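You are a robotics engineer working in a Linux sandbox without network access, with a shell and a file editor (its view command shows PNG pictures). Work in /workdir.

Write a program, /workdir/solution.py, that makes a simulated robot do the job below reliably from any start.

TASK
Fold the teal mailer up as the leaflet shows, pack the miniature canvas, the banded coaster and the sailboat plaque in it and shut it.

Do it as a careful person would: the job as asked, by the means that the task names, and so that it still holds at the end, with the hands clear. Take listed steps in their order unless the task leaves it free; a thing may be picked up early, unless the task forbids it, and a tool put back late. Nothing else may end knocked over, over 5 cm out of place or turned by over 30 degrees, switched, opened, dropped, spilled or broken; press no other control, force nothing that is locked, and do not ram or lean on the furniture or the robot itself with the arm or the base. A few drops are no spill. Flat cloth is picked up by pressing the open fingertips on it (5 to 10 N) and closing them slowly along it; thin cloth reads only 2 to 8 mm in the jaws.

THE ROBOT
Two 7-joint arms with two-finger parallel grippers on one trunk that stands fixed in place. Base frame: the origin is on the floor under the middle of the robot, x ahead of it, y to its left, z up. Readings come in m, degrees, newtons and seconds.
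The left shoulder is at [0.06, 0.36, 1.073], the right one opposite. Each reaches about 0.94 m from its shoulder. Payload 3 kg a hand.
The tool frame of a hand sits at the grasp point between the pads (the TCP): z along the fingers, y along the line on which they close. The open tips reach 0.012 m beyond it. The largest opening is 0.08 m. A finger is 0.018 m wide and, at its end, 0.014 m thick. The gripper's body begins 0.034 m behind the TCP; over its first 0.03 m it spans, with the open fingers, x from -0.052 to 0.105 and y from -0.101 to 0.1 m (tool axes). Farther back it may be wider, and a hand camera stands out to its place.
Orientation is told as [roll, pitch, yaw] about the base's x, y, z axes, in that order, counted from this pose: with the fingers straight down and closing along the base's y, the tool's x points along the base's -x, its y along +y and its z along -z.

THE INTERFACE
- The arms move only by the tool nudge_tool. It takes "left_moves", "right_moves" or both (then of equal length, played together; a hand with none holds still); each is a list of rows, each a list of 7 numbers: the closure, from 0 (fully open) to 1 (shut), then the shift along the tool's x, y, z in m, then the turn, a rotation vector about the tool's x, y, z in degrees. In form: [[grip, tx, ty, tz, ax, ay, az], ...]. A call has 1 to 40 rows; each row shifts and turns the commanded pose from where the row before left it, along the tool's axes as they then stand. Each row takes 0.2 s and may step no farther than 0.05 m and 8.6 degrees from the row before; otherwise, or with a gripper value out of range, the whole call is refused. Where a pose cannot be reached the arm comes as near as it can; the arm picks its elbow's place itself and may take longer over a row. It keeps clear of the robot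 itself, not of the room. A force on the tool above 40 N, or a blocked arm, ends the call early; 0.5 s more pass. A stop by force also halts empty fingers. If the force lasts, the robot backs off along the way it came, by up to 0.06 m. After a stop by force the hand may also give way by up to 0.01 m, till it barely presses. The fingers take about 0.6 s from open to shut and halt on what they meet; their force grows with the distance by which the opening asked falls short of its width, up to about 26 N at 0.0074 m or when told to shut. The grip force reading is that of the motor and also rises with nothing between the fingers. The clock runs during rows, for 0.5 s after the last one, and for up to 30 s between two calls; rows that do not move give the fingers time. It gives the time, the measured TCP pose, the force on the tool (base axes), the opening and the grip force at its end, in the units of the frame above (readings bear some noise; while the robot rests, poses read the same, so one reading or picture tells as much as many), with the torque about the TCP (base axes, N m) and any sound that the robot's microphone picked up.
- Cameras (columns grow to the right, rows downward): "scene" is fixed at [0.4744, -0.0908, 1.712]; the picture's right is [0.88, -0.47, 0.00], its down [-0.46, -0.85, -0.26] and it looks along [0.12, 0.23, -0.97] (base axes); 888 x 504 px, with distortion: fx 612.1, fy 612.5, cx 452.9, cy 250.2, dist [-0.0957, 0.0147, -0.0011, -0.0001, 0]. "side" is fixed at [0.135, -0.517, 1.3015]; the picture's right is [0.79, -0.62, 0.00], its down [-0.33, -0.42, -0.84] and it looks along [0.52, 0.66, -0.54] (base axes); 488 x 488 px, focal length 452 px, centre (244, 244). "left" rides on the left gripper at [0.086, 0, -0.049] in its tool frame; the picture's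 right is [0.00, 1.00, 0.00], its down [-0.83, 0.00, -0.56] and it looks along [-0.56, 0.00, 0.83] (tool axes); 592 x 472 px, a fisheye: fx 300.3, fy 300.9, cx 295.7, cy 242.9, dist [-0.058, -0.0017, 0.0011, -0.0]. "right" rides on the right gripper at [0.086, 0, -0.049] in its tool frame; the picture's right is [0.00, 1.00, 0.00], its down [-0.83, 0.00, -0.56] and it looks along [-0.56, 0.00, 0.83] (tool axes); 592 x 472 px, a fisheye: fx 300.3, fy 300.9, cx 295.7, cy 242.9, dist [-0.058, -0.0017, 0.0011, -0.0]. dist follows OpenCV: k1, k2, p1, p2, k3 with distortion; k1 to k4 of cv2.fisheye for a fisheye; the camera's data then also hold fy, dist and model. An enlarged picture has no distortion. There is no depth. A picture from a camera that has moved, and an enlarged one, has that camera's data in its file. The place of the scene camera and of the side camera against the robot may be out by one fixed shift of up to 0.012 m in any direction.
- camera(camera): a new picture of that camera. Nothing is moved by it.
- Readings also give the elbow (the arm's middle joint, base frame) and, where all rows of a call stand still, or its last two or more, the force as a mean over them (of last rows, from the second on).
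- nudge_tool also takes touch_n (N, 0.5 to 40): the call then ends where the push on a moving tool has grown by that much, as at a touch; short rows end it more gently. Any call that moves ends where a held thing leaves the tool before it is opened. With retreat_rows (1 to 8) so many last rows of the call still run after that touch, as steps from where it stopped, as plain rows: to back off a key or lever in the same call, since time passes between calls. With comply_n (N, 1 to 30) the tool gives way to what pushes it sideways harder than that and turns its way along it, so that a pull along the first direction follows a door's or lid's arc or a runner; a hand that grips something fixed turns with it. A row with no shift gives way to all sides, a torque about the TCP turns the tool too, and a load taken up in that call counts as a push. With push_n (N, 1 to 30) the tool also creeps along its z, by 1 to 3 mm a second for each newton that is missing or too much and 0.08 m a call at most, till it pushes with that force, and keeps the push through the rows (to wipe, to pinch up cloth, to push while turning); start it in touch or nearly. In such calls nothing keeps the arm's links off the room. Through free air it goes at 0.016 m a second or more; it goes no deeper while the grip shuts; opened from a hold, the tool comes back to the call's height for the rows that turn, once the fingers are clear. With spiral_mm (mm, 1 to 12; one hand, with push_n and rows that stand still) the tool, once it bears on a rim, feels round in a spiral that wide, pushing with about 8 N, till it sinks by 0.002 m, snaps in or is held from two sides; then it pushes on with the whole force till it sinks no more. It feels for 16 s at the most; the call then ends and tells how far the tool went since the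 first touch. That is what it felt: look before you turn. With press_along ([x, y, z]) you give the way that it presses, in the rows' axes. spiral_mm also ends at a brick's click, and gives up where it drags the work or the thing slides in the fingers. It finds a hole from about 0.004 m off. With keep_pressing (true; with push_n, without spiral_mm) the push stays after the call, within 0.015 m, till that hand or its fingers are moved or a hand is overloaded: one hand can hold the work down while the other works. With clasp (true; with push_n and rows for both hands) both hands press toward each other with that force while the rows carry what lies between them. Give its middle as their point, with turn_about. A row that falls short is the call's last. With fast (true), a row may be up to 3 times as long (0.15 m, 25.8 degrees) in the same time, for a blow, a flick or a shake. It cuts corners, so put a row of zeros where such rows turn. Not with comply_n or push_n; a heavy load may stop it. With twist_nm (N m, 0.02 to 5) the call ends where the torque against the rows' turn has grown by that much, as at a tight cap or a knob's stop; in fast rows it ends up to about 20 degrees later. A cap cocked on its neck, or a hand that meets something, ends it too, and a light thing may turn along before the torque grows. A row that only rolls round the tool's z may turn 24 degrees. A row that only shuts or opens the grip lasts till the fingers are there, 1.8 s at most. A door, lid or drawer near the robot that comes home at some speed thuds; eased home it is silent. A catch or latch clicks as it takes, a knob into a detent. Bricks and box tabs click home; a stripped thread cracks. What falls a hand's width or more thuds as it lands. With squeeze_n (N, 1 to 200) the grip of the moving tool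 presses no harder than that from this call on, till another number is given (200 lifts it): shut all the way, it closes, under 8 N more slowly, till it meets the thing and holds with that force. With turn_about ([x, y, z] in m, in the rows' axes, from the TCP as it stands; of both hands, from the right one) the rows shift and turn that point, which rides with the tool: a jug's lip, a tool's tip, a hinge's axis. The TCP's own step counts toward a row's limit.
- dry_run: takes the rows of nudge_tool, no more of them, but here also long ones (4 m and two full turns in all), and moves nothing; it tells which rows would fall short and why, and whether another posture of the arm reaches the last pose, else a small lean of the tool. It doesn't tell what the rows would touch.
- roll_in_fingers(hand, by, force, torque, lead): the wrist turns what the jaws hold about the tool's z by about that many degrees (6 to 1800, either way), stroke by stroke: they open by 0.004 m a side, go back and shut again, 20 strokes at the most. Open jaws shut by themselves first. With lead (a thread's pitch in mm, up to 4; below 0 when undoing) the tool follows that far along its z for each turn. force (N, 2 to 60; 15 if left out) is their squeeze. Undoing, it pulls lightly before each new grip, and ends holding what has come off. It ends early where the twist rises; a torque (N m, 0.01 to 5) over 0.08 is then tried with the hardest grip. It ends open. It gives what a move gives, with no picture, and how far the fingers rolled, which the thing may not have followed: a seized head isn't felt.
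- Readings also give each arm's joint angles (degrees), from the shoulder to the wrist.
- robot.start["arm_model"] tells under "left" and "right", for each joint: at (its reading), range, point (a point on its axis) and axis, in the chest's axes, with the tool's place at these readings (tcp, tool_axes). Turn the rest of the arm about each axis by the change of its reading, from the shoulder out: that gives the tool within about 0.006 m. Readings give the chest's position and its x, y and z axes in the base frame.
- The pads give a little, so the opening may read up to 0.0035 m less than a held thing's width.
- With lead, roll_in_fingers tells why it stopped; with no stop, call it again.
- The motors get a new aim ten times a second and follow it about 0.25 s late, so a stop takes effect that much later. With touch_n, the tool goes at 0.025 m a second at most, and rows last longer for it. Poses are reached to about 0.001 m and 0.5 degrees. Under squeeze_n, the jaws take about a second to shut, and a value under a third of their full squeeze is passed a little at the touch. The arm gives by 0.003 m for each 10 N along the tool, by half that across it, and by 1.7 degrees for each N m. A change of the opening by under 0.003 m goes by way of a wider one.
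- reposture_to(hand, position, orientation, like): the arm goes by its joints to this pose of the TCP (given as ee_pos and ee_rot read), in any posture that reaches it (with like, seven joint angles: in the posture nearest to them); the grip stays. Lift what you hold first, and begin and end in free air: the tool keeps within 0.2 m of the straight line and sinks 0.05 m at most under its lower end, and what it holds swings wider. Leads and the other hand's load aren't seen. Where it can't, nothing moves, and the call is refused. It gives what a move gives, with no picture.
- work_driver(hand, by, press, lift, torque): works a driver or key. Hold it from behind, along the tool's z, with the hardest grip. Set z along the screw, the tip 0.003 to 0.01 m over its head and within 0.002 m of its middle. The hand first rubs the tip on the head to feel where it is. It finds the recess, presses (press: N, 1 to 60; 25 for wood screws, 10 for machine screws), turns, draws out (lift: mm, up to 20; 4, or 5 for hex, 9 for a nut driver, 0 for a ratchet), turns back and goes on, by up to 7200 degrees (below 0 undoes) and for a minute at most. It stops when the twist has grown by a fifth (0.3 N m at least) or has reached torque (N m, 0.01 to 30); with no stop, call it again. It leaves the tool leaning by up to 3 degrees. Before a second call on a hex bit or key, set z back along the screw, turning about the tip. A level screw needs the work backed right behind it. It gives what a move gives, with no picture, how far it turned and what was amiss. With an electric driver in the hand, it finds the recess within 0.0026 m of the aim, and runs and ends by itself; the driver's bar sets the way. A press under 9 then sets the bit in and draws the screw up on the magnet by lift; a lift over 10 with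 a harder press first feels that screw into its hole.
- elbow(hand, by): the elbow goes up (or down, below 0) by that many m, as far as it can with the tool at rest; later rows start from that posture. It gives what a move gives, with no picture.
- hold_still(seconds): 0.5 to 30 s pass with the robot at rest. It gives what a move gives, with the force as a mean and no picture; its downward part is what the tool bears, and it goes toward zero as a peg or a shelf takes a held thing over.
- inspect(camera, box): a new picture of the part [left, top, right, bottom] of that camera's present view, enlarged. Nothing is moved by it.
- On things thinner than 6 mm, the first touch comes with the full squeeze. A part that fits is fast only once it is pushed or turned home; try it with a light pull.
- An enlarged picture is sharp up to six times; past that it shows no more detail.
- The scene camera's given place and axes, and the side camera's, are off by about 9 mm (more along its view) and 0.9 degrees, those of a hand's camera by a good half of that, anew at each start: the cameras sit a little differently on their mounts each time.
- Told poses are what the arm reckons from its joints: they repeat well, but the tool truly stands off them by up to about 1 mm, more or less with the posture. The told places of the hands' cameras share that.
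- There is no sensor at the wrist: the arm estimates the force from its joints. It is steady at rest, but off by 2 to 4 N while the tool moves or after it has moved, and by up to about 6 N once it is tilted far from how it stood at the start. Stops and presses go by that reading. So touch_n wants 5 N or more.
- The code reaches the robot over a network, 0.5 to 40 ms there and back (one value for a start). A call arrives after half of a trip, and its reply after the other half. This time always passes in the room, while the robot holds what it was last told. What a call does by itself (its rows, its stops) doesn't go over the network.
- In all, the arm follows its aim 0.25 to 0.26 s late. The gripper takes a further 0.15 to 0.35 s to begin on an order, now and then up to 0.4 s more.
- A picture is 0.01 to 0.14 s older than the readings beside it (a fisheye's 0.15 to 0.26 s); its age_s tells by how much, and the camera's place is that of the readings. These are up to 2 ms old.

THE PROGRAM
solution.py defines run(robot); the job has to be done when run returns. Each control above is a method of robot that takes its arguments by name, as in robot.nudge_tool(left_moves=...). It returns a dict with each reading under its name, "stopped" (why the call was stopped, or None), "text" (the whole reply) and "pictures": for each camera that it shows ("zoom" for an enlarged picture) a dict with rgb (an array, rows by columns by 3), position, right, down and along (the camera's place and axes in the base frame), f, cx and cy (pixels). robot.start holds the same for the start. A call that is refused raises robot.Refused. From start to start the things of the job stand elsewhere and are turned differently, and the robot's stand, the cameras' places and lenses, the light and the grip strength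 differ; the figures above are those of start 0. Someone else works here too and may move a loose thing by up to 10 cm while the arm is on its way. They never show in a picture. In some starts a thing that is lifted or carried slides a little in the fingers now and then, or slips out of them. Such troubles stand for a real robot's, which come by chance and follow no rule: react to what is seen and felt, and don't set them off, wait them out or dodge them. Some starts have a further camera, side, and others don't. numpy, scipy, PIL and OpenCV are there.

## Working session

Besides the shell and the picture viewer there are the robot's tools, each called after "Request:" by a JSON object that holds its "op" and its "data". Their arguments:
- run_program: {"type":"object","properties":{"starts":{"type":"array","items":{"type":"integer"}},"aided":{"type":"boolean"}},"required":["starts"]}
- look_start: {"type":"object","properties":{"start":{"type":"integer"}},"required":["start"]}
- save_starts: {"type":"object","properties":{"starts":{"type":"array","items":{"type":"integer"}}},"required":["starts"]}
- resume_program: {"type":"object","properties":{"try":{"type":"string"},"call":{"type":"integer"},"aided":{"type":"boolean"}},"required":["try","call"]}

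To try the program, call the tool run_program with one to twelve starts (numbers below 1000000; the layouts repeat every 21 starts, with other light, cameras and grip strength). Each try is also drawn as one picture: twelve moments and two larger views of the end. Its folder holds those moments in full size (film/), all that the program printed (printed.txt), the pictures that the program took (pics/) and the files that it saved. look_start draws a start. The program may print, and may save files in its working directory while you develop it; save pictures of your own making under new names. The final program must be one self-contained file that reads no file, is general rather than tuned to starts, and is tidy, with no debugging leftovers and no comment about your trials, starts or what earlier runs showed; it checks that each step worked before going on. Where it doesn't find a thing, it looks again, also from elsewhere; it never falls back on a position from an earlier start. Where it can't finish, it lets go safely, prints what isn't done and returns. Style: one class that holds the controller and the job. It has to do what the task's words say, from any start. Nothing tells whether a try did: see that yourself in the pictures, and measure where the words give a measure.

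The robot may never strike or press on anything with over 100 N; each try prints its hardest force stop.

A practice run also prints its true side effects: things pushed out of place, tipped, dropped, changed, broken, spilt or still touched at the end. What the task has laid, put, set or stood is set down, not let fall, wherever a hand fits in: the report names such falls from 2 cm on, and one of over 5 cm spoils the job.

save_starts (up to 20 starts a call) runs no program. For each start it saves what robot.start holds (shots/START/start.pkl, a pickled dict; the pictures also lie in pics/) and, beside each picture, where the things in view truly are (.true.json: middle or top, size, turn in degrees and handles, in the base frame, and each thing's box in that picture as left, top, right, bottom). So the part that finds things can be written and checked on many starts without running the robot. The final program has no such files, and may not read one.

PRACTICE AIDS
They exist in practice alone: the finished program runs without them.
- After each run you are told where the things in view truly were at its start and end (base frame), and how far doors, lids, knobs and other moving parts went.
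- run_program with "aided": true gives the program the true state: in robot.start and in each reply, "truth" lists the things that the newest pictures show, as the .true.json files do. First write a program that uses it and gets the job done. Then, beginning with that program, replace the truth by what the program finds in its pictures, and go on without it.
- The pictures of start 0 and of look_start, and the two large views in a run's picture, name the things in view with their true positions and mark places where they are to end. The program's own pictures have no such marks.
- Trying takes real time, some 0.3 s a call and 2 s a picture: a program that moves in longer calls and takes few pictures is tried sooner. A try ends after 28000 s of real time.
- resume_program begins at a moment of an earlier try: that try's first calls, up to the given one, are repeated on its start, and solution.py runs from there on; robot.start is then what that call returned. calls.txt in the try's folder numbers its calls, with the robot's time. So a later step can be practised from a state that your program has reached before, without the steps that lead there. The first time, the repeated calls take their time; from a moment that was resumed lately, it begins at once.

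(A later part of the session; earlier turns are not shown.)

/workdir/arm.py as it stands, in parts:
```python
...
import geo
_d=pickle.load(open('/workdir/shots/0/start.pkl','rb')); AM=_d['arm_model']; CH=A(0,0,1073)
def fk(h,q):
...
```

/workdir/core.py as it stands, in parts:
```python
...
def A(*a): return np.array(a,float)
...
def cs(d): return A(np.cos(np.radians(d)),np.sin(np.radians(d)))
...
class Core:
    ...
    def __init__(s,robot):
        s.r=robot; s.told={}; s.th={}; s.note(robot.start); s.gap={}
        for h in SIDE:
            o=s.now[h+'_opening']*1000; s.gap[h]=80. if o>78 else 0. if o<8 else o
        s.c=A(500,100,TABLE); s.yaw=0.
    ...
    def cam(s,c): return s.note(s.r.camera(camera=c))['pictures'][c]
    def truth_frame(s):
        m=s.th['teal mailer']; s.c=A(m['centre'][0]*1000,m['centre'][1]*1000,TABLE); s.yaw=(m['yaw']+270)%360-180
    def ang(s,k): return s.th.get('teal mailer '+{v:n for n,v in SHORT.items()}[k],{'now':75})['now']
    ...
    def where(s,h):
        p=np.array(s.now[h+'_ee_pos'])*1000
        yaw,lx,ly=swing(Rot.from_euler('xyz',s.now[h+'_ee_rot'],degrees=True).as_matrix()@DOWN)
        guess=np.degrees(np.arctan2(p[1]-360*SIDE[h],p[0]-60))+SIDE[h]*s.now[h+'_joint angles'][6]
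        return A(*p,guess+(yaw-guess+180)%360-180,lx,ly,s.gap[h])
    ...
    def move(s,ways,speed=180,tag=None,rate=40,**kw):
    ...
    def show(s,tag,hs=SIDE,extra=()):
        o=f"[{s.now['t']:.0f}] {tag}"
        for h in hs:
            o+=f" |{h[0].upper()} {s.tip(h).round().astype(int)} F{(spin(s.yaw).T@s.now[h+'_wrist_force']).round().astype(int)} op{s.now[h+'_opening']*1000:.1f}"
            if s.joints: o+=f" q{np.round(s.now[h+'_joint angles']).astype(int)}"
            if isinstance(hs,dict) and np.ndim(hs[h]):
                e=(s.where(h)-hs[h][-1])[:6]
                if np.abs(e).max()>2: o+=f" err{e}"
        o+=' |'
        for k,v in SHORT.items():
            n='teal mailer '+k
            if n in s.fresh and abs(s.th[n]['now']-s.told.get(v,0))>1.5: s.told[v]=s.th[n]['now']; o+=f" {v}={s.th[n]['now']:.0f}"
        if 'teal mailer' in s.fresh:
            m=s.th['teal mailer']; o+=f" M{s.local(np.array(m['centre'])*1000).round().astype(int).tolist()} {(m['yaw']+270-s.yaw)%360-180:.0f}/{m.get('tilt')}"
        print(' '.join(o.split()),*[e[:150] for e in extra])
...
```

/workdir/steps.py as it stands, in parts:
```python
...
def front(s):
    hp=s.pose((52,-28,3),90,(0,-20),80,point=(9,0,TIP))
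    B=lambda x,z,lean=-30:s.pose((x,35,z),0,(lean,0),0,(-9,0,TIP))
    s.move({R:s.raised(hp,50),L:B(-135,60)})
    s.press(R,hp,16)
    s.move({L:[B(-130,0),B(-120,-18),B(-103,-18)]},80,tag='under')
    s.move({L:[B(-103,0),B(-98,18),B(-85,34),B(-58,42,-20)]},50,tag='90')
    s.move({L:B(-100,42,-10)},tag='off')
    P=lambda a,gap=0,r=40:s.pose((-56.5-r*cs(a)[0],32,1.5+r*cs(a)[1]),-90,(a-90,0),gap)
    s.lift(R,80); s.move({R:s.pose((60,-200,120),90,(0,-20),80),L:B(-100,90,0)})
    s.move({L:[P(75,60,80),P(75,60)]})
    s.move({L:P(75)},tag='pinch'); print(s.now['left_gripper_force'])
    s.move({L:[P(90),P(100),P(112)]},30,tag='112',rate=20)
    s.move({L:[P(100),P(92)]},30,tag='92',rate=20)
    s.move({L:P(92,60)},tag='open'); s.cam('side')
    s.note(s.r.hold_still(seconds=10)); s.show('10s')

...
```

Request:
{"op": "resume_program", "data": {"try": "061_start11", "call": 142, "aided": true}}

```text
start 11: the program ran to its end; ended at 225 s after 34 calls; force stops 0; side effects: mailer left back ear is still touched; mailer right side is still touched; mailer right inner is still touched; mailer right roll is still touched; picture: runs/073_start11/film.png
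truly, at the start (base frame, m): teal mailer middle [0.391, 0.138, 0.741], turned -91.0 degrees; miniature canvas middle [0.67, -0.128, 0.748], turned -156.0 degrees; teal mailer inside top [0.395, 0.138, 0.743], turned -91.0 degrees; banded coaster middle [0.64, -0.042, 0.748], turned 84.0 degrees; sailboat plaque middle [0.455, -0.146, 0.749], turned 91.0 degrees; teal mailer left back ear middle [0.478, 0.251, 0.741], turned to 0.0 degrees (shut 90.0, open 0.0); teal mailer left lid wing middle [0.564, 0.238, 0.741], turned to 0.0 degrees (shut 90.0, open 0.0); teal mailer left wall top middle [0.394, 0.293, 0.741], turned to 0.0 degrees (shut 90.0, open 0.0); teal mailer left outer wall middle [0.394, 0.261, 0.741], turned to -0.0 degrees (shut 90.0, open 0.0); teal mailer left inner wall middle [0.395, 0.325, 0.741], turned to 0.0 degrees (shut 90.0, open 0.0); teal mailer back wall middle [0.476, 0.136, 0.741], turned to -0.0 degrees (shut 90.0, open 0.0); teal mailer lid middle [0.56, 0.134, 0.741], turned to -0.0 degrees (shut 90.0, open 0.0); holed disc middle [0.535, 0.459, 0.75], turned -90.0 degrees; teal mailer tuck flap middle [0.64, 0.132, 0.741], turned to -0.0 degrees (shut 90.0, open 0.0); top knob middle [0.37, 0.464, 0.76], turned -90.0 degrees; teal mailer left front ear middle [0.309, 0.255, 0.741], turned to -0.0 degrees (shut 90.0, open 0.0)
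truly, at the end (base frame, m): teal mailer middle [0.469, 0.146, 0.741], turned -87.0 degrees; miniature canvas middle [0.67, -0.128, 0.748], turned -156.0 degrees; teal mailer inside top [0.473, 0.147, 0.743], turned -87.0 degrees; banded coaster middle [0.64, -0.042, 0.748], turned 84.0 degrees; sailboat plaque middle [0.451, -0.089, 0.749], turned 90.0 degrees; teal mailer right outer wall middle [0.474, 0.053, 0.771], turned to 89.8 degrees (shut 90.0, open 0.0); teal mailer right inner wall middle [0.473, 0.06, 0.773], turned to 107.6 degrees (shut 90.0, open 0.0); teal mailer right wall top middle [0.474, 0.056, 0.801], turned to 71.7 degrees (shut 90.0, open 0.0); teal mailer right front ear middle [0.439, 0.055, 0.771], turned to 89.5 degrees (shut 90.0, open 0.0); teal mailer left back ear middle [0.497, 0.246, 0.769], turned to 70.4 degrees (shut 90.0, open 0.0); teal mailer left front ear middle [0.429, 0.243, 0.771], turned to 69.9 degrees (shut 90.0, open 0.0); teal mailer left outer wall middle [0.463, 0.269, 0.742], turned to 0.2 degrees (shut 90.0, open 0.0); teal mailer left wall top middle [0.462, 0.301, 0.742], turned to 0.9 degrees (shut 90.0, open 0.0); teal mailer left lid wing middle [0.516, 0.252, 0.855], turned to -0.0 degrees (shut 90.0, open 0.0); teal mailer left inner wall middle [0.46, 0.333, 0.743], turned to 0.5 degrees (shut 90.0, open 0.0); teal mailer right lid wing middle [0.526, 0.046, 0.855], turned to -1.1 degrees (shut 90.0, open 0.0)
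truly, parts that move: teal mailer left back ear turns from 90 (shut) to 0 (open) degrees: 0 at the start, 0 to 70.4 on the way, 70.4 at the end; teal mailer left lid wing turns from 90 (shut) to 0 (open) degrees: 0 at the start, 0 to 0 on the way, -0 at the end; teal mailer left wall top turns from 90 (shut) to 0 (open) degrees: 0 at the start, 0 to 0.9 on the way, 0.9 at the end; teal mailer left outer wall turns from 90 (shut) to 0 (open) degrees: -0 at the start, -0 to 0.2 on the way, 0.2 at the end; teal mailer left inner wall turns from 90 (shut) to 0 (open) degrees: 0 at the start, 0 to 0.5 on the way, 0.5 at the end; teal mailer back wall turns from 90 (shut) to 0 (open) degrees: -0 at the start, -0 to -0 on the way, -0 at the end; teal mailer lid turns from 90 (shut) to 0 (open) degrees: -0 at the start, -0 to -0 on the way, -0 at the end; teal mailer tuck flap turns from 90 (shut) to 0 (open) degrees: -0 at the start, -0 to -0 on the way, -0 at the end
[189] start |L [ 21 110 46] F[-1 -2 7] op0.0 |R [ -1 -89 25] F[0 1 0] op12.6 | Ro=90 Rt=52 Ri=122 eLF=70 eLB=63 eRF=90 wR=-3 M[0, 0, 2] 0/0
29.2 0.0087 [ 0. -2.  3.] [90.5, 57.3, 122.0] [86.83, 4.17] False
7.8 0.0092 [-1. -1.  0.] [90.5, 58.7, 120.3] [86.44, 4.03] False
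7.8 0.0098 [-6. -7. 21.] [90.1, 66.1, 112.8] [85.95, 3.3] False
7.1 0.0098 [-4. -5. 25.] [89.9, 69.0, 110.0] [85.93, 3.01] False
7.0 0.0098 [-3. -4. 24.] [89.9, 69.9, 109.5] [86.3, 2.9] False
7.0 0.0098 [-3. -2. 25.] [89.9, 70.3, 109.1] [86.28, 2.86] False
6.5 0.0098 [-4. -5. 25.] [89.9, 70.6, 108.8] [86.27, 2.82] False
7.3 0.0098 [ -4. -10.  25.] [89.9, 70.7, 108.5] [86.06, 2.82] False
6.9 0.0098 [ -2. -13.  24.] [89.8, 70.8, 108.3] [85.96, 2.82] False
7.2 0.0098 [-2. -7. 22.] [89.8, 70.9, 108.3] [86.06, 2.81] False
8.7 0.0095 [ -4. -10.  29.] [89.9, 71.1, 108.6] [86.56, 2.77] False
4.5 0.0101 [-4. -7. 30.] [89.8, 71.5, 107.5] [85.83, 2.74] False
4.3 0.0101 [-3. -8. 30.] [89.8, 71.7, 107.3] [85.82, 2.72] False
3.2 0.0101 [-3. -8. 30.] [89.7, 71.9, 107.1] [85.81, 2.71] False
7.7 0.0098 [-2. -7. 28.] [89.8, 71.7, 107.6] [86.13, 2.71] False
```

```bash
cd /workdir; tail -12 runs/069*/calls.txt | tr '\n' ';'; cat > solution.py <<'EOF'
import sys; sys.path.insert(0,'/workdir')
from steps import *
@guarded
def run(s):
    s.cam('scene'); s.cam('left'); s.cam('right'); s.truth_frame(); k=-1; h,o=R,L; s.joints=False; s.show('start')
    def rep(r):
        s.cam(h); a=np.cumsum([s.ang('RL'[k>0]+x) for x in 'oti']); t=A(93.3,1.5)+58*cs(a[0])+6.8*cs(a[1])+58.95*cs(a[2])
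        print(r[h+'_gripper_force'],r[h+'_opening'],np.round(r[h+'_wrist_force']),[s.ang('RL'[k>0]+x) for x in 'oti'],t.round(2).tolist(),'click' in r['text'])
    s.gap[h]=0
    for f in (19,20,21,22,23,24,25,26,28): rep(s.move({h:[s.where(h)]*6},push_n=f))
EOF
```

```text
161 207.7 s camera;162 207.8 s camera;163 210.7 s nudge_tool;164 210.7 s camera;165 213.6 s nudge_tool;166 213.6 s camera;167 216.5 s nudge_tool;168 216.5 s camera;169 216.5 s inspect;170 217.8 s nudge_tool;171 217.8 s camera;172 217.8 s inspect;
```

Request:
{"op": "resume_program", "data": {"try": "069_start11", "call": 166, "aided": true}}

```text
start 11: the program ran to its end; ended at 229 s after 21 calls; force stops 0; side effects: mailer left dust is still touched; mailer right side is still touched; mailer right inner is still touched; mailer right roll is still touched; picture: runs/074_start11/film.png
truly, at the start (base frame, m): teal mailer middle [0.391, 0.138, 0.741], turned -91.0 degrees; miniature canvas middle [0.67, -0.128, 0.748], turned -156.0 degrees; teal mailer inside top [0.395, 0.138, 0.743], turned -91.0 degrees; banded coaster middle [0.64, -0.042, 0.748], turned 84.0 degrees; sailboat plaque middle [0.455, -0.146, 0.749], turned 91.0 degrees; teal mailer left back ear middle [0.478, 0.251, 0.741], turned to 0.0 degrees (shut 90.0, open 0.0); teal mailer left lid wing middle [0.564, 0.238, 0.741], turned to 0.0 degrees (shut 90.0, open 0.0); teal mailer left wall top middle [0.394, 0.293, 0.741], turned to 0.0 degrees (shut 90.0, open 0.0); teal mailer left outer wall middle [0.394, 0.261, 0.741], turned to -0.0 degrees (shut 90.0, open 0.0); teal mailer left inner wall middle [0.395, 0.325, 0.741], turned to 0.0 degrees (shut 90.0, open 0.0); teal mailer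 back wall middle [0.476, 0.136, 0.741], turned to -0.0 degrees (shut 90.0, open 0.0); teal mailer lid middle [0.56, 0.134, 0.741], turned to -0.0 degrees (shut 90.0, open 0.0); holed disc middle [0.535, 0.459, 0.75], turned -90.0 degrees; teal mailer tuck flap middle [0.64, 0.132, 0.741], turned to -0.0 degrees (shut 90.0, open 0.0); top knob middle [0.37, 0.464, 0.76], turned -90.0 degrees; teal mailer left front ear middle [0.309, 0.255, 0.741], turned to -0.0 degrees (shut 90.0, open 0.0)
truly, at the end (base frame, m): teal mailer middle [0.468, 0.145, 0.741], turned -87.0 degrees; miniature canvas middle [0.67, -0.128, 0.748], turned -156.0 degrees; teal mailer inside top [0.472, 0.145, 0.743], turned -87.0 degrees; banded coaster middle [0.64, -0.042, 0.748], turned 84.0 degrees; sailboat plaque middle [0.451, -0.089, 0.749], turned 90.0 degrees; teal mailer right outer wall middle [0.473, 0.052, 0.771], turned to 90.3 degrees (shut 90.0, open 0.0); teal mailer right inner wall middle [0.472, 0.058, 0.771], turned to 91.7 degrees (shut 90.0, open 0.0); teal mailer right back ear middle [0.504, 0.056, 0.769], turned to 89.8 degrees (shut 90.0, open 0.0); teal mailer right wall top middle [0.473, 0.055, 0.8], turned to 88.8 degrees (shut 90.0, open 0.0); teal mailer right front ear middle [0.439, 0.053, 0.771], turned to 89.8 degrees (shut 90.0, open 0.0); teal mailer left lid wing middle [0.513, 0.25, 0.855], turned to 0.8 degrees (shut 90.0, open 0.0); teal mailer left back ear middle [0.497, 0.247, 0.769], turned to 63.3 degrees (shut 90.0, open 0.0); teal mailer left front ear middle [0.428, 0.241, 0.771], turned to 70.1 degrees (shut 90.0, open 0.0); teal mailer left outer wall middle [0.462, 0.267, 0.742], turned to 0.9 degrees (shut 90.0, open 0.0); teal mailer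 left wall top middle [0.461, 0.299, 0.743], turned to 0.9 degrees (shut 90.0, open 0.0); teal mailer right lid wing middle [0.524, 0.044, 0.855], turned to -1.5 degrees (shut 90.0, open 0.0)
truly, parts that move: teal mailer left back ear turns from 90 (shut) to 0 (open) degrees: 0 at the start, 0 to 63.3 on the way, 63.3 at the end; teal mailer left lid wing turns from 90 (shut) to 0 (open) degrees: 0 at the start, -1.4 to 0.8 on the way, 0.8 at the end; teal mailer left wall top turns from 90 (shut) to 0 (open) degrees: 0 at the start, 0 to 0.9 on the way, 0.9 at the end; teal mailer left outer wall turns from 90 (shut) to 0 (open) degrees: -0 at the start, -0 to 1.8 on the way, 0.9 at the end; teal mailer left inner wall turns from 90 (shut) to 0 (open) degrees: 0 at the start, 0 to 0.5 on the way, 0.5 at the end; teal mailer back wall turns from 90 (shut) to 0 (open) degrees: -0 at the start, -0 to 91.4 on the way, 90.8 at the end; teal mailer lid turns from 90 (shut) to 0 (open) degrees: -0 at the start, -0 to -0 on the way, -0 at the end; teal mailer tuck flap turns from 90 (shut) to 0 (open) degrees: -0 at the start, -0 to -0 on the way, -0 at the end
[214] start |L [ 23 110 74] F[-3 -1 12] op0.0 |R [ 0 -89 18] F[-6 -7 18] op9.8 | Ro=90 Rt=68 Ri=112 eLF=70 eLB=63 eRF=90 eRB=90 M[0, 0, 1] 0/0
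6.7 0.0098 [-5. -7. 18.] [90.2, 71.7, 107.7] [86.22, 2.66] False
6.9 0.0098 [-6. -8. 20.] [90.1, 80.1, 100.0] [86.7, 1.71] True
6.7 0.0095 [-5. -6. 20.] [89.9, 80.4, 99.9] [86.9, 1.7] False
6.4 0.0098 [-6. -8. 22.] [90.3, 80.5, 99.9] [87.0, 1.64] False
6.7 0.0098 [-6. -8. 23.] [90.4, 81.3, 99.0] [86.89, 1.53] False
6.0 0.0095 [-6. -6. 22.] [90.2, 83.6, 96.8] [86.95, 1.29] False
6.4 0.0098 [-6. -9. 26.] [90.4, 85.4, 95.0] [86.94, 1.05] False
6.7 0.0098 [-6. -7. 25.] [90.3, 87.5, 93.0] [87.02, 0.82] False
6.4 0.0098 [-6. -8. 27.] [90.3, 88.8, 91.7] [87.02, 0.66] False
```

```bash
cd /workdir; cat core.py; cat solution.py
```

```text
"""dev motion layer. A pose is [x,y,z (mm, base frame), yaw, lean x, lean y (deg), gap (mm)]"""
import numpy as np, cv2
from scipy.spatial.transform import Rotation as Rot
from lib import SHORT, project
np.set_printoptions(precision=1,suppress=True,linewidth=170)
DOWN=np.diag([-1.,1.,-1.]); TIP=12.4; TABLE=740.
SIDE={'left':1,'right':-1}; HAND={1:'left',-1:'right'}
def A(*a): return np.array(a,float)
def turn(v): return Rot.from_rotvec(v,degrees=True).as_matrix()
def spin(d): return turn([0,0,d])
def axes(p): return turn([-p[5],p[4],0])@spin(p[3])@DOWN
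def cs(d): return A(np.cos(np.radians(d)),np.sin(np.radians(d)))
def swing(R):
    up=-R[:,2]; n=np.hypot(*up[:2]); lean=up[:2]/max(n,1e-9)*np.degrees(np.arctan2(n,up[2]))
    F=turn([-lean[1],lean[0],0]).T@R@DOWN
    return np.degrees(np.arctan2(F[1,0],F[0,0])),*lean
class Stop(Exception): pass
def guarded(f):
    def run(robot):
        s=Core(robot)
        try: f(s)
        except Stop: print('STOPPED'); s.cam('side')
    return run
class Core:
    strict=True; joints=True
    def __init__(s,robot):
        s.r=robot; s.told={}; s.th={}; s.note(robot.start); s.gap={}
        for h in SIDE:
            o=s.now[h+'_opening']*1000; s.gap[h]=80. if o>78 else 0. if o<8 else o
        s.c=A(500,100,TABLE); s.yaw=0.
    def note(s,r):
        if 'left_ee_pos' in r: s.now=r
        s.fresh=set()
        for t in r.get('truth',[]): s.th[t['name']]=t; s.fresh.add(t['name'])
        return r
    def cam(s,c): return s.note(s.r.camera(camera=c))['pictures'][c]
    def truth_frame(s):
        m=s.th['teal mailer']; s.c=A(m['centre'][0]*1000,m['centre'][1]*1000,TABLE); s.yaw=(m['yaw']+270)%360-180
    def ang(s,k): return s.th.get('teal mailer '+{v:n for n,v in SHORT.items()}[k],{'now':75})['now']
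    def world(s,p): return s.c+spin(s.yaw)@np.asarray(p,float)
    def local(s,p): return spin(s.yaw).T@(np.asarray(p,float)-s.c)
    def where(s,h):
        p=np.array(s.now[h+'_ee_pos'])*1000
        yaw,lx,ly=swing(Rot.from_euler('xyz',s.now[h+'_ee_rot'],degrees=True).as_matrix()@DOWN)
        guess=np.degrees(np.arctan2(p[1]-360*SIDE[h],p[0]-60))+SIDE[h]*s.now[h+'_joint angles'][6]
        return A(*p,guess+(yaw-guess+180)%360-180,lx,ly,s.gap[h])
    def pose(s,at,yaw,lean=(0,0),gap=0,point=(0,0,TIP)):
        p=A(0,0,0,yaw+s.yaw,*(spin(s.yaw)[:2,:2]@lean),gap); p[:3]=s.world(at)-axes(p)@point; return p
    def tip(s,h,point=(0,0,TIP)):
        p=s.where(h); return s.local(p[:3]+axes(p)@point)
    def move(s,ways,speed=180,tag=None,rate=40,**kw):
        ways={h:[s.where(h)]+(list(w) if np.ndim(w)==2 else [w]) for h,w in ways.items()}
        rows={h:[] for h in ways}
        for i in range(1,max(map(len,ways.values()))):
            seg={h:(w[min(i-1,len(w)-1)],w[min(i,len(w)-1)]) for h,w in ways.items()}
            n=int(max(max(np.linalg.norm((b-a)[:3])/speed*5,np.linalg.norm((b-a)[3:6])/rate*5) for a,b in seg.values())+0.999) or 1
            for h,(a,b) in seg.items():
                for k in range(n):
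                    p,q=a+(b-a)*k/n,a+(b-a)*(k+1)/n; R=axes(p)
                    rows[h].append([float(v) for v in (np.clip(1-b[6]/80,0,1),*(R.T@(q-p)[:3]/1000),*Rot.from_matrix(R.T@axes(q)).as_rotvec(degrees=True))])
        for h,w in ways.items(): s.gap[h]=w[-1][6]
        for i in range(0,len(rows[h]),40):
            r=s.note(s.r.nudge_tool(**{h+'_moves':v[i:i+40] for h,v in rows.items()},**kw))
            if r['stopped']: break
        extra=[l for l in r['text'].split('\n') if not any(l.startswith(k) for k in ('t:','left_','right_','chest','left joints','right joints','stops so far'))]
        extra=[e for e in extra if not (tag is None and ('touch_n' in kw and '40 N' not in e or 'push_n' in kw and not r['stopped']))]
        if tag is not None or extra: s.show(tag,ways,extra)
        if s.strict and ('out of reach' in r['text'] or 'limit at 40' in r['text']): raise Stop()
        return r
    def show(s,tag,hs=SIDE,extra=()):
        o=f"[{s.now['t']:.0f}] {tag}"
        for h in hs:
            o+=f" |{h[0].upper()} {s.tip(h).round().astype(int)} F{(spin(s.yaw).T@s.now[h+'_wrist_force']).round().astype(int)} op{s.now[h+'_opening']*1000:.1f}"
            if s.joints: o+=f" q{np.round(s.now[h+'_joint angles']).astype(int)}"
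            if isinstance(hs,dict) and np.ndim(hs[h]):
                e=(s.where(h)-hs[h][-1])[:6]
                if np.abs(e).max()>2: o+=f" err{e}"
        o+=' |'
        for k,v in SHORT.items():
            n='teal mailer '+k
            if n in s.fresh and abs(s.th[n]['now']-s.told.get(v,0))>1.5: s.told[v]=s.th[n]['now']; o+=f" {v}={s.th[n]['now']:.0f}"
        if 'teal mailer' in s.fresh:
            m=s.th['teal mailer']; o+=f" M{s.local(np.array(m['centre'])*1000).round().astype(int).tolist()} {(m['yaw']+270-s.yaw)%360-180:.0f}/{m.get('tilt')}"
        print(' '.join(o.split()),*[e[:150] for e in extra])
    def dry(s,ways):
        rows={}
        for h,w in ways.items():
            w=[s.where(h)]+list(w); rows[h+'_moves']=[[float(v) for v in (np.clip(1-q[6]/80,0,1),*(axes(p).T@(q-p)[:3]/1000),*Rot.from_matrix(axes(p).T@axes(q)).as_rotvec(degrees=True))] for p,q in zip(w,w[1:])]
        return s.r.dry_run(**rows)['text']
    def raised(s,p,dz): return p+A(0,0,dz,0,0,0,0)
    def press(s,h,p,force=16):
        s.move({h:s.raised(p,4)},60)
        s.move({h:s.raised(p,-5)},5,touch_n=6)
        s.move({h:[s.where(h)]*6},push_n=force,keep_pressing=True,press_along=list(axes(p).T@A(0,0,-1)))
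    def lift(s,h,dz=60,tag=None):
        p=s.where(h); s.move({h:[s.raised(p,8),s.raised(p,dz)]},tag=tag)
import sys; sys.path.insert(0,'/workdir')
from steps import *
@guarded
def run(s):
    s.cam('scene'); s.cam('left'); s.cam('right'); s.truth_frame(); k=-1; h,o=R,L; s.joints=False; s.show('start')
    def rep(r):
        s.cam(h); a=np.cumsum([s.ang('RL'[k>0]+x) for x in 'oti']); t=A(93.3,1.5)+58*cs(a[0])+6.8*cs(a[1])+58.95*cs(a[2])
        print(r[h+'_gripper_force'],r[h+'_opening'],np.round(r[h+'_wrist_force']),[s.ang('RL'[k>0]+x) for x in 'oti'],t.round(2).tolist(),'click' in r['text'])
    s.gap[h]=0
    for f in (19,20,21,22,23,24,25,26,28): rep(s.move({h:[s.where(h)]*6},push_n=f))
```

```bash
cd /workdir; cat steps.py; ls runs | tail -5
```

```text
from core import *
L,R='left','right'
def drag(s,spots,c1,yaw1,force=10):
    c0,y0=s.c.copy(),s.yaw
    def pose(h,t,z):
        p=A(0,0,0,0,-10,15*SIDE[h],0); p[:3]=c0+(c1-c0)*t+spin(y0+(yaw1-y0)*t)@A(*spots[h],z)-axes(p)@A(9,14*SIDE[h],TIP); return p
    s.move({h:pose(h,0,50) for h in spots}); s.move({h:pose(h,0,6) for h in spots},80)
    s.move({h:pose(h,0,2.5) for h in spots},6)
    n=int(abs(yaw1-y0)/4)+2
    s.move({h:[pose(h,0,2.5)]*5+[pose(h,t,2.5) for t in np.linspace(0,1,n)[1:]] for h in spots},50,push_n=force,tag='drag')
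    s.move({h:[s.raised(s.where(h),d) for d in (8,70)] for h in spots},tag='up')
def front(s):
    hp=s.pose((52,-28,3),90,(0,-20),80,point=(9,0,TIP))
    B=lambda x,z,lean=-30:s.pose((x,35,z),0,(lean,0),0,(-9,0,TIP))
    s.move({R:s.raised(hp,50),L:B(-135,60)})
    s.press(R,hp,16)
    s.move({L:[B(-130,0),B(-120,-18),B(-103,-18)]},80,tag='under')
    s.move({L:[B(-103,0),B(-98,18),B(-85,34),B(-58,42,-20)]},50,tag='90')
    s.move({L:B(-100,42,-10)},tag='off')
    P=lambda a,gap=0,r=40:s.pose((-56.5-r*cs(a)[0],32,1.5+r*cs(a)[1]),-90,(a-90,0),gap)
    s.lift(R,80); s.move({R:s.pose((60,-200,120),90,(0,-20),80),L:B(-100,90,0)})
    s.move({L:[P(75,60,80),P(75,60)]})
    s.move({L:P(75)},tag='pinch'); print(s.now['left_gripper_force'])
    s.move({L:[P(90),P(100),P(112)]},30,tag='112',rate=20)
    s.move({L:[P(100),P(92)]},30,tag='92',rate=20)
    s.move({L:P(92,60)},tag='open'); s.cam('side')
    s.note(s.r.hold_still(seconds=10)); s.show('10s')

def wait(s,t): s.note(s.r.hold_still(seconds=t))
def hold_chain(s,k,force=20):
    h=HAND[k]; hp=s.pose((0,178*k,3),-90*k,(0,15*k),80,point=(9,0,TIP))
    s.move({h:s.raised(hp,70)}); s.press(h,hp,force)
def front_crease(s,h=L,y=20):
    C=lambda t,r=46:s.pose((-56.5-r*cs(t)[0]-1.5*cs(t)[1],y,1.5+r*cs(t)[1]-1.5*cs(t)[0]),0,(-15,5*SIDE[h]),0,(-9,0,TIP))
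    s.move({h:[s.raised(C(10,65),70),C(10,65),C(15)]},120)
    s.move({h:[C(t) for t in range(30,131,10)]+[C(140)]},80); wait(s,5); s.show('F held',[h])
    s.move({h:[C(120),C(100),C(80),C(60),C(60,100)]},120,tag='F set')
def ear_pose(s,k,e,theta,a,r,rho,yaw,lean,gap=0,back=0,out=0):
    u=A(e*cs(theta)[0],0,cs(theta)[1]); n=A(-e*cs(theta)[1],0,cs(theta)[0]); y=A(0,k,0)
    d=cs(a)[0]*y+cs(a)[1]*n; m=cs(a)[1]*y-cs(a)[0]*n
    w=np.abs(axes(A(0,0,0,yaw,*lean)).T@m)
    return s.pose(A(56.5*e,90*k,1.5)+rho*u+r*d+m*(1.5+back+w@[9,7 if gap else 14,4]),yaw,lean,gap,(0,k*(gap/2+7) if gap else 0,TIP-4+out))
def front_ear_way(s,k,theta=80):
    E=lambda a,r,**kw:ear_pose(s,k,-1,theta,a,r,32,0,(0,12*k),**kw)
    return [E(0,38,back=12,out=60),E(0,38,back=12)],[E(a,38-a*.04) for a in (0,25,50,75,95,108)]
def back_ear_way(s,k,theta=72):
    E=lambda a,yaw,lx,ly,**kw:ear_pose(s,k,1,theta,a,42-a*.06,37,yaw*k,(lx,ly*k),60,**kw)
    return [E(0,-72,-7,30,back=9,out=60),E(0,-72,-7,30,back=9)],[E(*v) for v in ((0,-72,-7,30),(25,-65,-7,32),(50,-50,-10,32),(75,-42,-8,28),(100,-30,-10,22),(118,-24,-12,18))]
def ears(s,k):
    h=HAND[k]
    a,b=back_ear_way(s,k,s.ang('B')); s.move({h:a},tag='behind'); s.move({h:b},60); wait(s,3); s.show('eB held',[h]); s.cam('side')
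    p=b[2]; s.move({h:[b[-2],b[-3],p,p-np.r_[axes(p)[:,2]*60,0,0,0,0]]},100,tag='eB set')
    s.cam('scene'); s.truth_frame()
    a,b=front_ear_way(s,k,s.ang('F')); s.move({h:a}); s.move({h:b},60); wait(s,3); s.show('eF held',[h])
    s.move({h:[b[-2],b[-3],b[-4],s.raised(b[-4],60)]},100,tag='eF set')
def rolled(s,p,k,roll):
    """pose p carried along as side k of the tray is rolled up"""
    Q=spin(s.yaw)@turn([roll*k,0,0])@spin(-s.yaw); o=s.world((0,-93*k,0)); y,lx,ly=swing(Q@axes(p))
    return A(*(o+Q@(p[:3]-o)),p[3]+(y-p[3]+180)%360-180,lx,ly,p[6])
def grip_front(s,k,lean=0,gap=0,r=45):
    return s.pose((-56.5+r*cs(lean)[1],64*k,1.5+r*cs(lean)[0]),-90*k,(lean,17*k),gap,(0,0,0))
def side_poses(s,k):
    pad=lambda y,z,lean=44,gap=80:s.pose((0,y*k,z),0,(-6*(lean<20),lean*k),gap,(0,k*gap/2,TIP))
    lead=lambda y,z,lean=30,gap=50:s.pose((0,y*k,z),0,(0,lean*k),gap,(0,-k*(gap/2+14),TIP))
    arc=lambda a,lean,r=106:pad(93.3+r*cs(a)[0]+2*cs(a)[1],1.5+r*cs(a)[1]-2*cs(a)[0],lean)
    return dict(near=[(pad(235,30),10),(pad(226,-22),10),(pad(209,-22),10)],
      up=[(pad(209,-6),10),(pad(206,20),7),(pad(199,40),3),(pad(188,56,48),0),(pad(172,57,54),0),(arc(39,55,85),0),(arc(55,55,77),0),(arc(72,52,71),0),(arc(92,50,66),0)],
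      back=[(arc(70,50,72),0),(arc(48,55,84),0),(arc(36,55,90),0),(arc(36,50,140),0),(arc(52,35,160),0),(lead(170,135),0),(lead(205,110),0),(lead(200,68),0)],
      fold=[(lead(160,80),0),(lead(125,92),0),(lead(95,96),0),(lead(68,88),0),(lead(48,70,30,42),0)],
      over=[(pad(96,43,15,40),0),(pad(96,42,5,38),0)],
      fork=[(pad(96,34,0,32),0),(pad(96,26,0,24),0),(pad(96,24,0,17),0)],shut=[(s.pose((0,90*k,24),0,(0,0),0),0)])
def side(s,k):
    h,o=HAND[k],HAND[-k]; W=side_poses(s,k); f=s.ang('F')-90; G=grip_front(s,-k,f)
    s.move({o:[grip_front(s,-k,f,50,110),grip_front(s,-k,f,50)],h:[s.raised(rolled(s,W['near'][0][0],k,10),20)]*2}); s.move({o:grip_front(s,-k,f)},tag='pinch')
    s.move({o:[G,rolled(s,G,k,10)]},60,tag='rolled')
    for n,w in W.items():
        for p,roll in w:
            p=rolled(s,p,k,roll); g=rolled(s,G,k,roll)
            s.move({h:[p,p],o:[g,g]},80); s.show(n,[h])
            if n in ('over','fork'): s.cam(h)
        s.cam(h)
    s.move({h:s.where(h)+A(0,0,0,0,0,0,30)},tag='open'); s.lift(h,70,'up'); s.cam(h); s.show('end')
def base_pose(s,k): return s.pose((94,68*k,3),-90*k,(0,22*k),80,point=(9,0,TIP))
def front_wall(s,k=-1,over=3.5):
    h,o=HAND[k],HAND[-k]
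    B=lambda x,z,side=0:s.pose((x,45*k,z),-90*k,(-14,side*k),80,(0,-40*k,TIP))
    C=lambda t,r=48:B(-56.5-r*cs(t)[0]-1.5*cs(t)[1],1.5+r*cs(t)[1]-1.5*cs(t)[0],5)
    edge=280 if s.c[0]<450 else 380; dx=edge-25-(s.c[0]-114.5); hp=base_pose(s,-k)
    s.move({o:s.raised(hp,50)}); s.press(o,hp,8)
    p=s.where(o); down=list(axes(p).T@A(0,0,-1))
    s.move({o:[p]*4+[p+A(dx,0,0,0,0,0,0)]},40,push_n=8,press_along=down,tag='drag'); s.move({o:[s.where(o)]*6},push_n=16,press_along=down,keep_pressing=True)
    s.cam('scene'); s.truth_frame()
    s.move({h:[B(-124,60),B(-124,5)]}); s.move({h:B(-122,-8)},30,tag='down')
    arc=lambda t:B(-56.5-58*cs(t)[0]-1.5*cs(t)[1]+2+over*max(0,1-t/70),58*cs(t)[1]+1.5-1.5*cs(t)[0]-8,t/20)
    s.move({h:arc(0)},20,tag='on'); w=s.where(h)
    s.move({h:[w+arc(10)-arc(0)]+[arc(t) for t in range(20,101,10)]+[C(t) for t in (115,130,140,146)]},60); wait(s,5); s.cam(h); s.show('F held',[h])
    s.move({h:[C(120),C(100),C(80),C(60)]},120); s.cam(h); s.show('F set',[h])
def back_wall(s,k=-1):
    h,o=HAND[k],HAND[-k]
    def P(th,lean,gap=0,r=44,y=62,d=113.1): return s.pose((56.6-d*cs(th)[0]+r*cs(lean)[1],y*k,1.5+d*cs(th)[1]+r*cs(lean)[0]),-90*k,(lean,14*k),gap,(0,0,0))
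    s.move({h:P(0,-12,60)}); s.move({h:P(0,-12)},tag='pinch'); s.move({h:P(0,0)})
    s.lift(o,90); s.c[0]=min(s.c[0],470); s.move({h:P(0,0)},60,tag='pull')
    hp=s.pose((196,-98*k,3),180*k,(8,-12*k),0,point=(9,14*k,TIP)); s.move({o:[s.pose((170,-130*k,100),135*k,(5,-15*k)),s.raised(hp,60)]},tag='over'); s.press(o,hp,16)
    lean=lambda th:max(0,(th-70)*.3)
    s.move({h:[P(t,lean(t),d=114) for t in range(10,141,10)]},80); wait(s,5); s.cam(h); s.cam(o); s.show('B held')
    s.move({h:[P(t,lean(t),d=114) for t in range(130,89,-10)]},100)
    s.move({o:[s.raised(s.where(o),10),s.pose((215,-140*k,70),180*k,(8,-12*k)),s.pose((190,-330*k,200),130*k,(0,-10*k))]})
    s.move({h:[P(t,-t*(90-t)/90,d=115) for t in range(80,-1,-10)]},80); s.cam(h); s.cam('scene'); s.show('down')
def ear_grip(s,k,theta,a=90,gap=0,out=0,lean=18,side=10):
    u=A(cs(theta)[0],0,cs(theta)[1]); n=A(-cs(theta)[1],0,cs(theta)[0])
    at=A(56.6,90*k,1.5)+43*u+31*(cs(a)[0]*A(0,k,0)+cs(a)[1]*n)
    return s.pose(at,(a-90)*k,(90-theta-lean,side*k),gap,(0,0,out))
def recrease(s,k=-1):
    h=HAND[k]
    def P(lean,gap=0,r=44): return s.pose((-56.5+r*cs(lean)[1],62*k,2.5+r*cs(lean)[0]),-90*k,(lean,14*k),gap,(0,0,0))
    s.c[0]=460 if s.c[0]<400 else 540; s.c[1]=140; s.yaw=0
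    s.move({h:[s.raised(s.where(h),4),s.raised(P(0),3),P(0)]},80); hold_chain(s,-k,25)
    C=lambda t,r=48:s.pose((-56.5-r*cs(t)[0]-1.5*cs(t)[1],-22*k,1.5+r*cs(t)[1]-1.5*cs(t)[0]),-90*k,(-22,8*k),50,(0,-25*k,TIP))
    s.move({h:[P(-22),P(-22,50)]}); s.cam(h); s.show('open',[h])
    s.move({h:[C(25,52)+A(0,0,8,0,0,0,0),C(40,52)]}); s.move({h:[C(t,54-t*.06) for t in (60,75,90,105,120,132,142)]},100); s.show('arc',[h])
    s.move({h:[s.where(h)]*25},push_n=10,press_along=list(axes(s.where(h)).T@spin(s.yaw)@A(.5,0,-.87))); s.cam(h); s.show('F held',[h])
    s.move({h:[C(130),C(110),C(90),C(70),s.raised(C(70),60)]},120); s.cam(h); s.show('F set',[h])
def ear_top(s,k,theta,a,up=0,d=41):
    u=A(cs(theta)[0],0,cs(theta)[1]); n=A(-cs(theta)[1],0,cs(theta)[0])
    at=A(56.6,90*k,1.5+up)+(54.4-(d-27)*.51)*u+d*(cs(a)[0]*A(0,k,0)+cs(a)[1]*n)
    return s.pose(at,0,(-20,24*k),0,(0,0,TIP))
def side2(s,k):
    h,o=HAND[k],HAND[-k]; W=side_poses(s,k); f=s.ang('F')-90; G=grip_front(s,-k,f)
    s.move({o:[grip_front(s,-k,f,50,110),grip_front(s,-k,f,50)],h:[s.raised(rolled(s,W['near'][0][0],k,10),20)]*2}); s.move({o:grip_front(s,-k,f)},tag='pinch')
    G=grip_front(s,-k,0); s.move({o:[G,rolled(s,G,k,10)]},60,tag='rolled')
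    for n in ('near','up','back','fold','over'):
        s.joints=False
        for p,roll in W[n]: s.move({h:[rolled(s,p,k,roll)],o:[rolled(s,G,k,roll)]},80); s.cam(h); s.show(n,[h])
def hold_front(s,k,lean=0,gap=0,r=46,y=58):
    return s.pose((-56.5+r*cs(lean)[1],y*k,1.5+r*cs(lean)[0]),-90*k,(lean,15*k),gap,(0,0,0))
def chain_pose(s,k,a,phi,gap=0,out=0,r=48):
    y,z=A(93.3,1.5)+58*cs(a)+6.8*cs((a+phi)/2)+(r+out)*cs(phi)
    return s.pose((0,y*k,z),0,(0,(90-phi)*k),gap,(0,0,0))
def raise_chain(s,k,roll=16):
    h,o=HAND[k],HAND[-k]; f=s.ang('F')-90; G=hold_front(s,-k); C=lambda *a,**kw:chain_pose(s,k,*a,**kw)
    s.move({o:[hold_front(s,-k,f,50,110),hold_front(s,-k,f,50)],h:[s.raised(rolled(s,C(0,16,60,45),k,roll),30)]*2}); s.move({o:hold_front(s,-k,f)},tag='pinch')
    s.move({o:[G,rolled(s,G,k,roll)]},60,tag='rolled')
    s.move({h:[rolled(s,C(0,16,60,d),k,roll) for d in (45,0)]},80); s.cam(h); s.show('at',[h])
    s.move({h:rolled(s,C(0,16),k,roll)}); s.cam(h); s.show('pinch',[h]); s.joints=False
    for a,phi,ro in ((15,38,9),(30,55,0),(50,72,0),(70,85,0),(88,92,0)):
        s.move({h:rolled(s,C(a,phi),k,ro),o:rolled(s,G,k,ro)},60)
    wait(s,3); s.cam(h); s.show('raised'); s.joints=True
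    s.move({h:[C(88,92,8),C(80,85,10),C(70,75,14),C(55,62,40),C(45,55,50,5),C(45,55,50,45)]},60); s.cam(h); s.show('free')
def push_over(s,k):
    h=HAND[k]; lead=lambda y,z,lean=30,gap=50:s.pose((0,y*k,z),0,(-6,lean*k),gap,(0,-k*(gap/2+14),TIP))
    pad=lambda y,z,lean,gap:s.pose((0,y*k,z),0,(-6,lean*k),gap,(0,k*gap/2,TIP))
    s.move({h:[lead(215,105),lead(200,58)]}); s.joints=False
    for p in (lead(165,68),lead(130,84),lead(95,92),lead(68,86),lead(48,70,30,42),pad(96,42,9,38)): s.move({h:p},60); s.cam(h); s.show('over',[h])
def ear_top(s,k,e,theta,a,up=0,d=41):
    u=A(e*cs(theta)[0],0,cs(theta)[1]); n=A(-e*cs(theta)[1],0,cs(theta)[0])
    at=A(56.6*e,90*k,1.5+up)+(54.4-(d-27)*.51)*u+d*(cs(a)[0]*A(0,k,0)+cs(a)[1]*n)
    return s.pose(at,0,(-14-13*e,22*k),0,(0,0,TIP))
def hold_ear(s,k,e=1,force=8,d=41,up=50):
    h=HAND[k]; w='FB'[e>0]; th,a=s.ang(w),s.ang('e'+'RL'[k>0]+w); T=lambda t,up=0:ear_top(s,k,e,t,a,up,d)
    s.move({h:[T(th,up),T(th,8)]},100); s.move({h:T(th,-8)},8,touch_n=5); s.cam(h); s.show('touch',[h])
    w=s.where(h); down=list(axes(w).T@A(0,0,-1))
    s.move({h:[w]*3+[w+T(t)-T(th) for t in np.linspace(th,90,6)[1:]]+[w+T(90)-T(th)]*4},25,push_n=force,press_along=down,keep_pressing=True); s.cam(h); s.cam('scene'); s.show('upright',[h])
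def fork(s,k):
    h=HAND[k]; pad=lambda y,z,lean,gap:s.pose((0,y*k,z),0,(-5,lean*k),gap,(0,k*gap/2,TIP)); P=lambda z,gap:s.pose((0,90*k,z),0,(-3,0),gap)
    s.move({h:[pad(96,34,4,32),pad(96,28,0,24),pad(96,24,0,17),P(21,12.5),P(21,12.5)]},25,tag='fork')
    s.move({h:[P(21,0)]*5},squeeze_n=200); s.cam(h); s.show('clamp',[h])
def latch(s,k):
    h=HAND[k]; P=lambda z,gap:s.pose((0,90*k,z),0,(-3,0),gap)
    s.move({h:[s.where(h)]*8},squeeze_n=7)
    for f in (18,26,30):
        r=s.move({h:[s.where(h)]*15},push_n=f,tag='push'); s.cam(h); print(r[h+'_gripper_force'],[s.ang('RL'[k>0]+x) for x in 'oti'])
    s.move({h:[P(19,24)]*2},squeeze_n=200); s.lift(h,70); s.cam(h); s.show('up',[h])
070_start11
071_start11
072_start11
073_start11
074_start11
```

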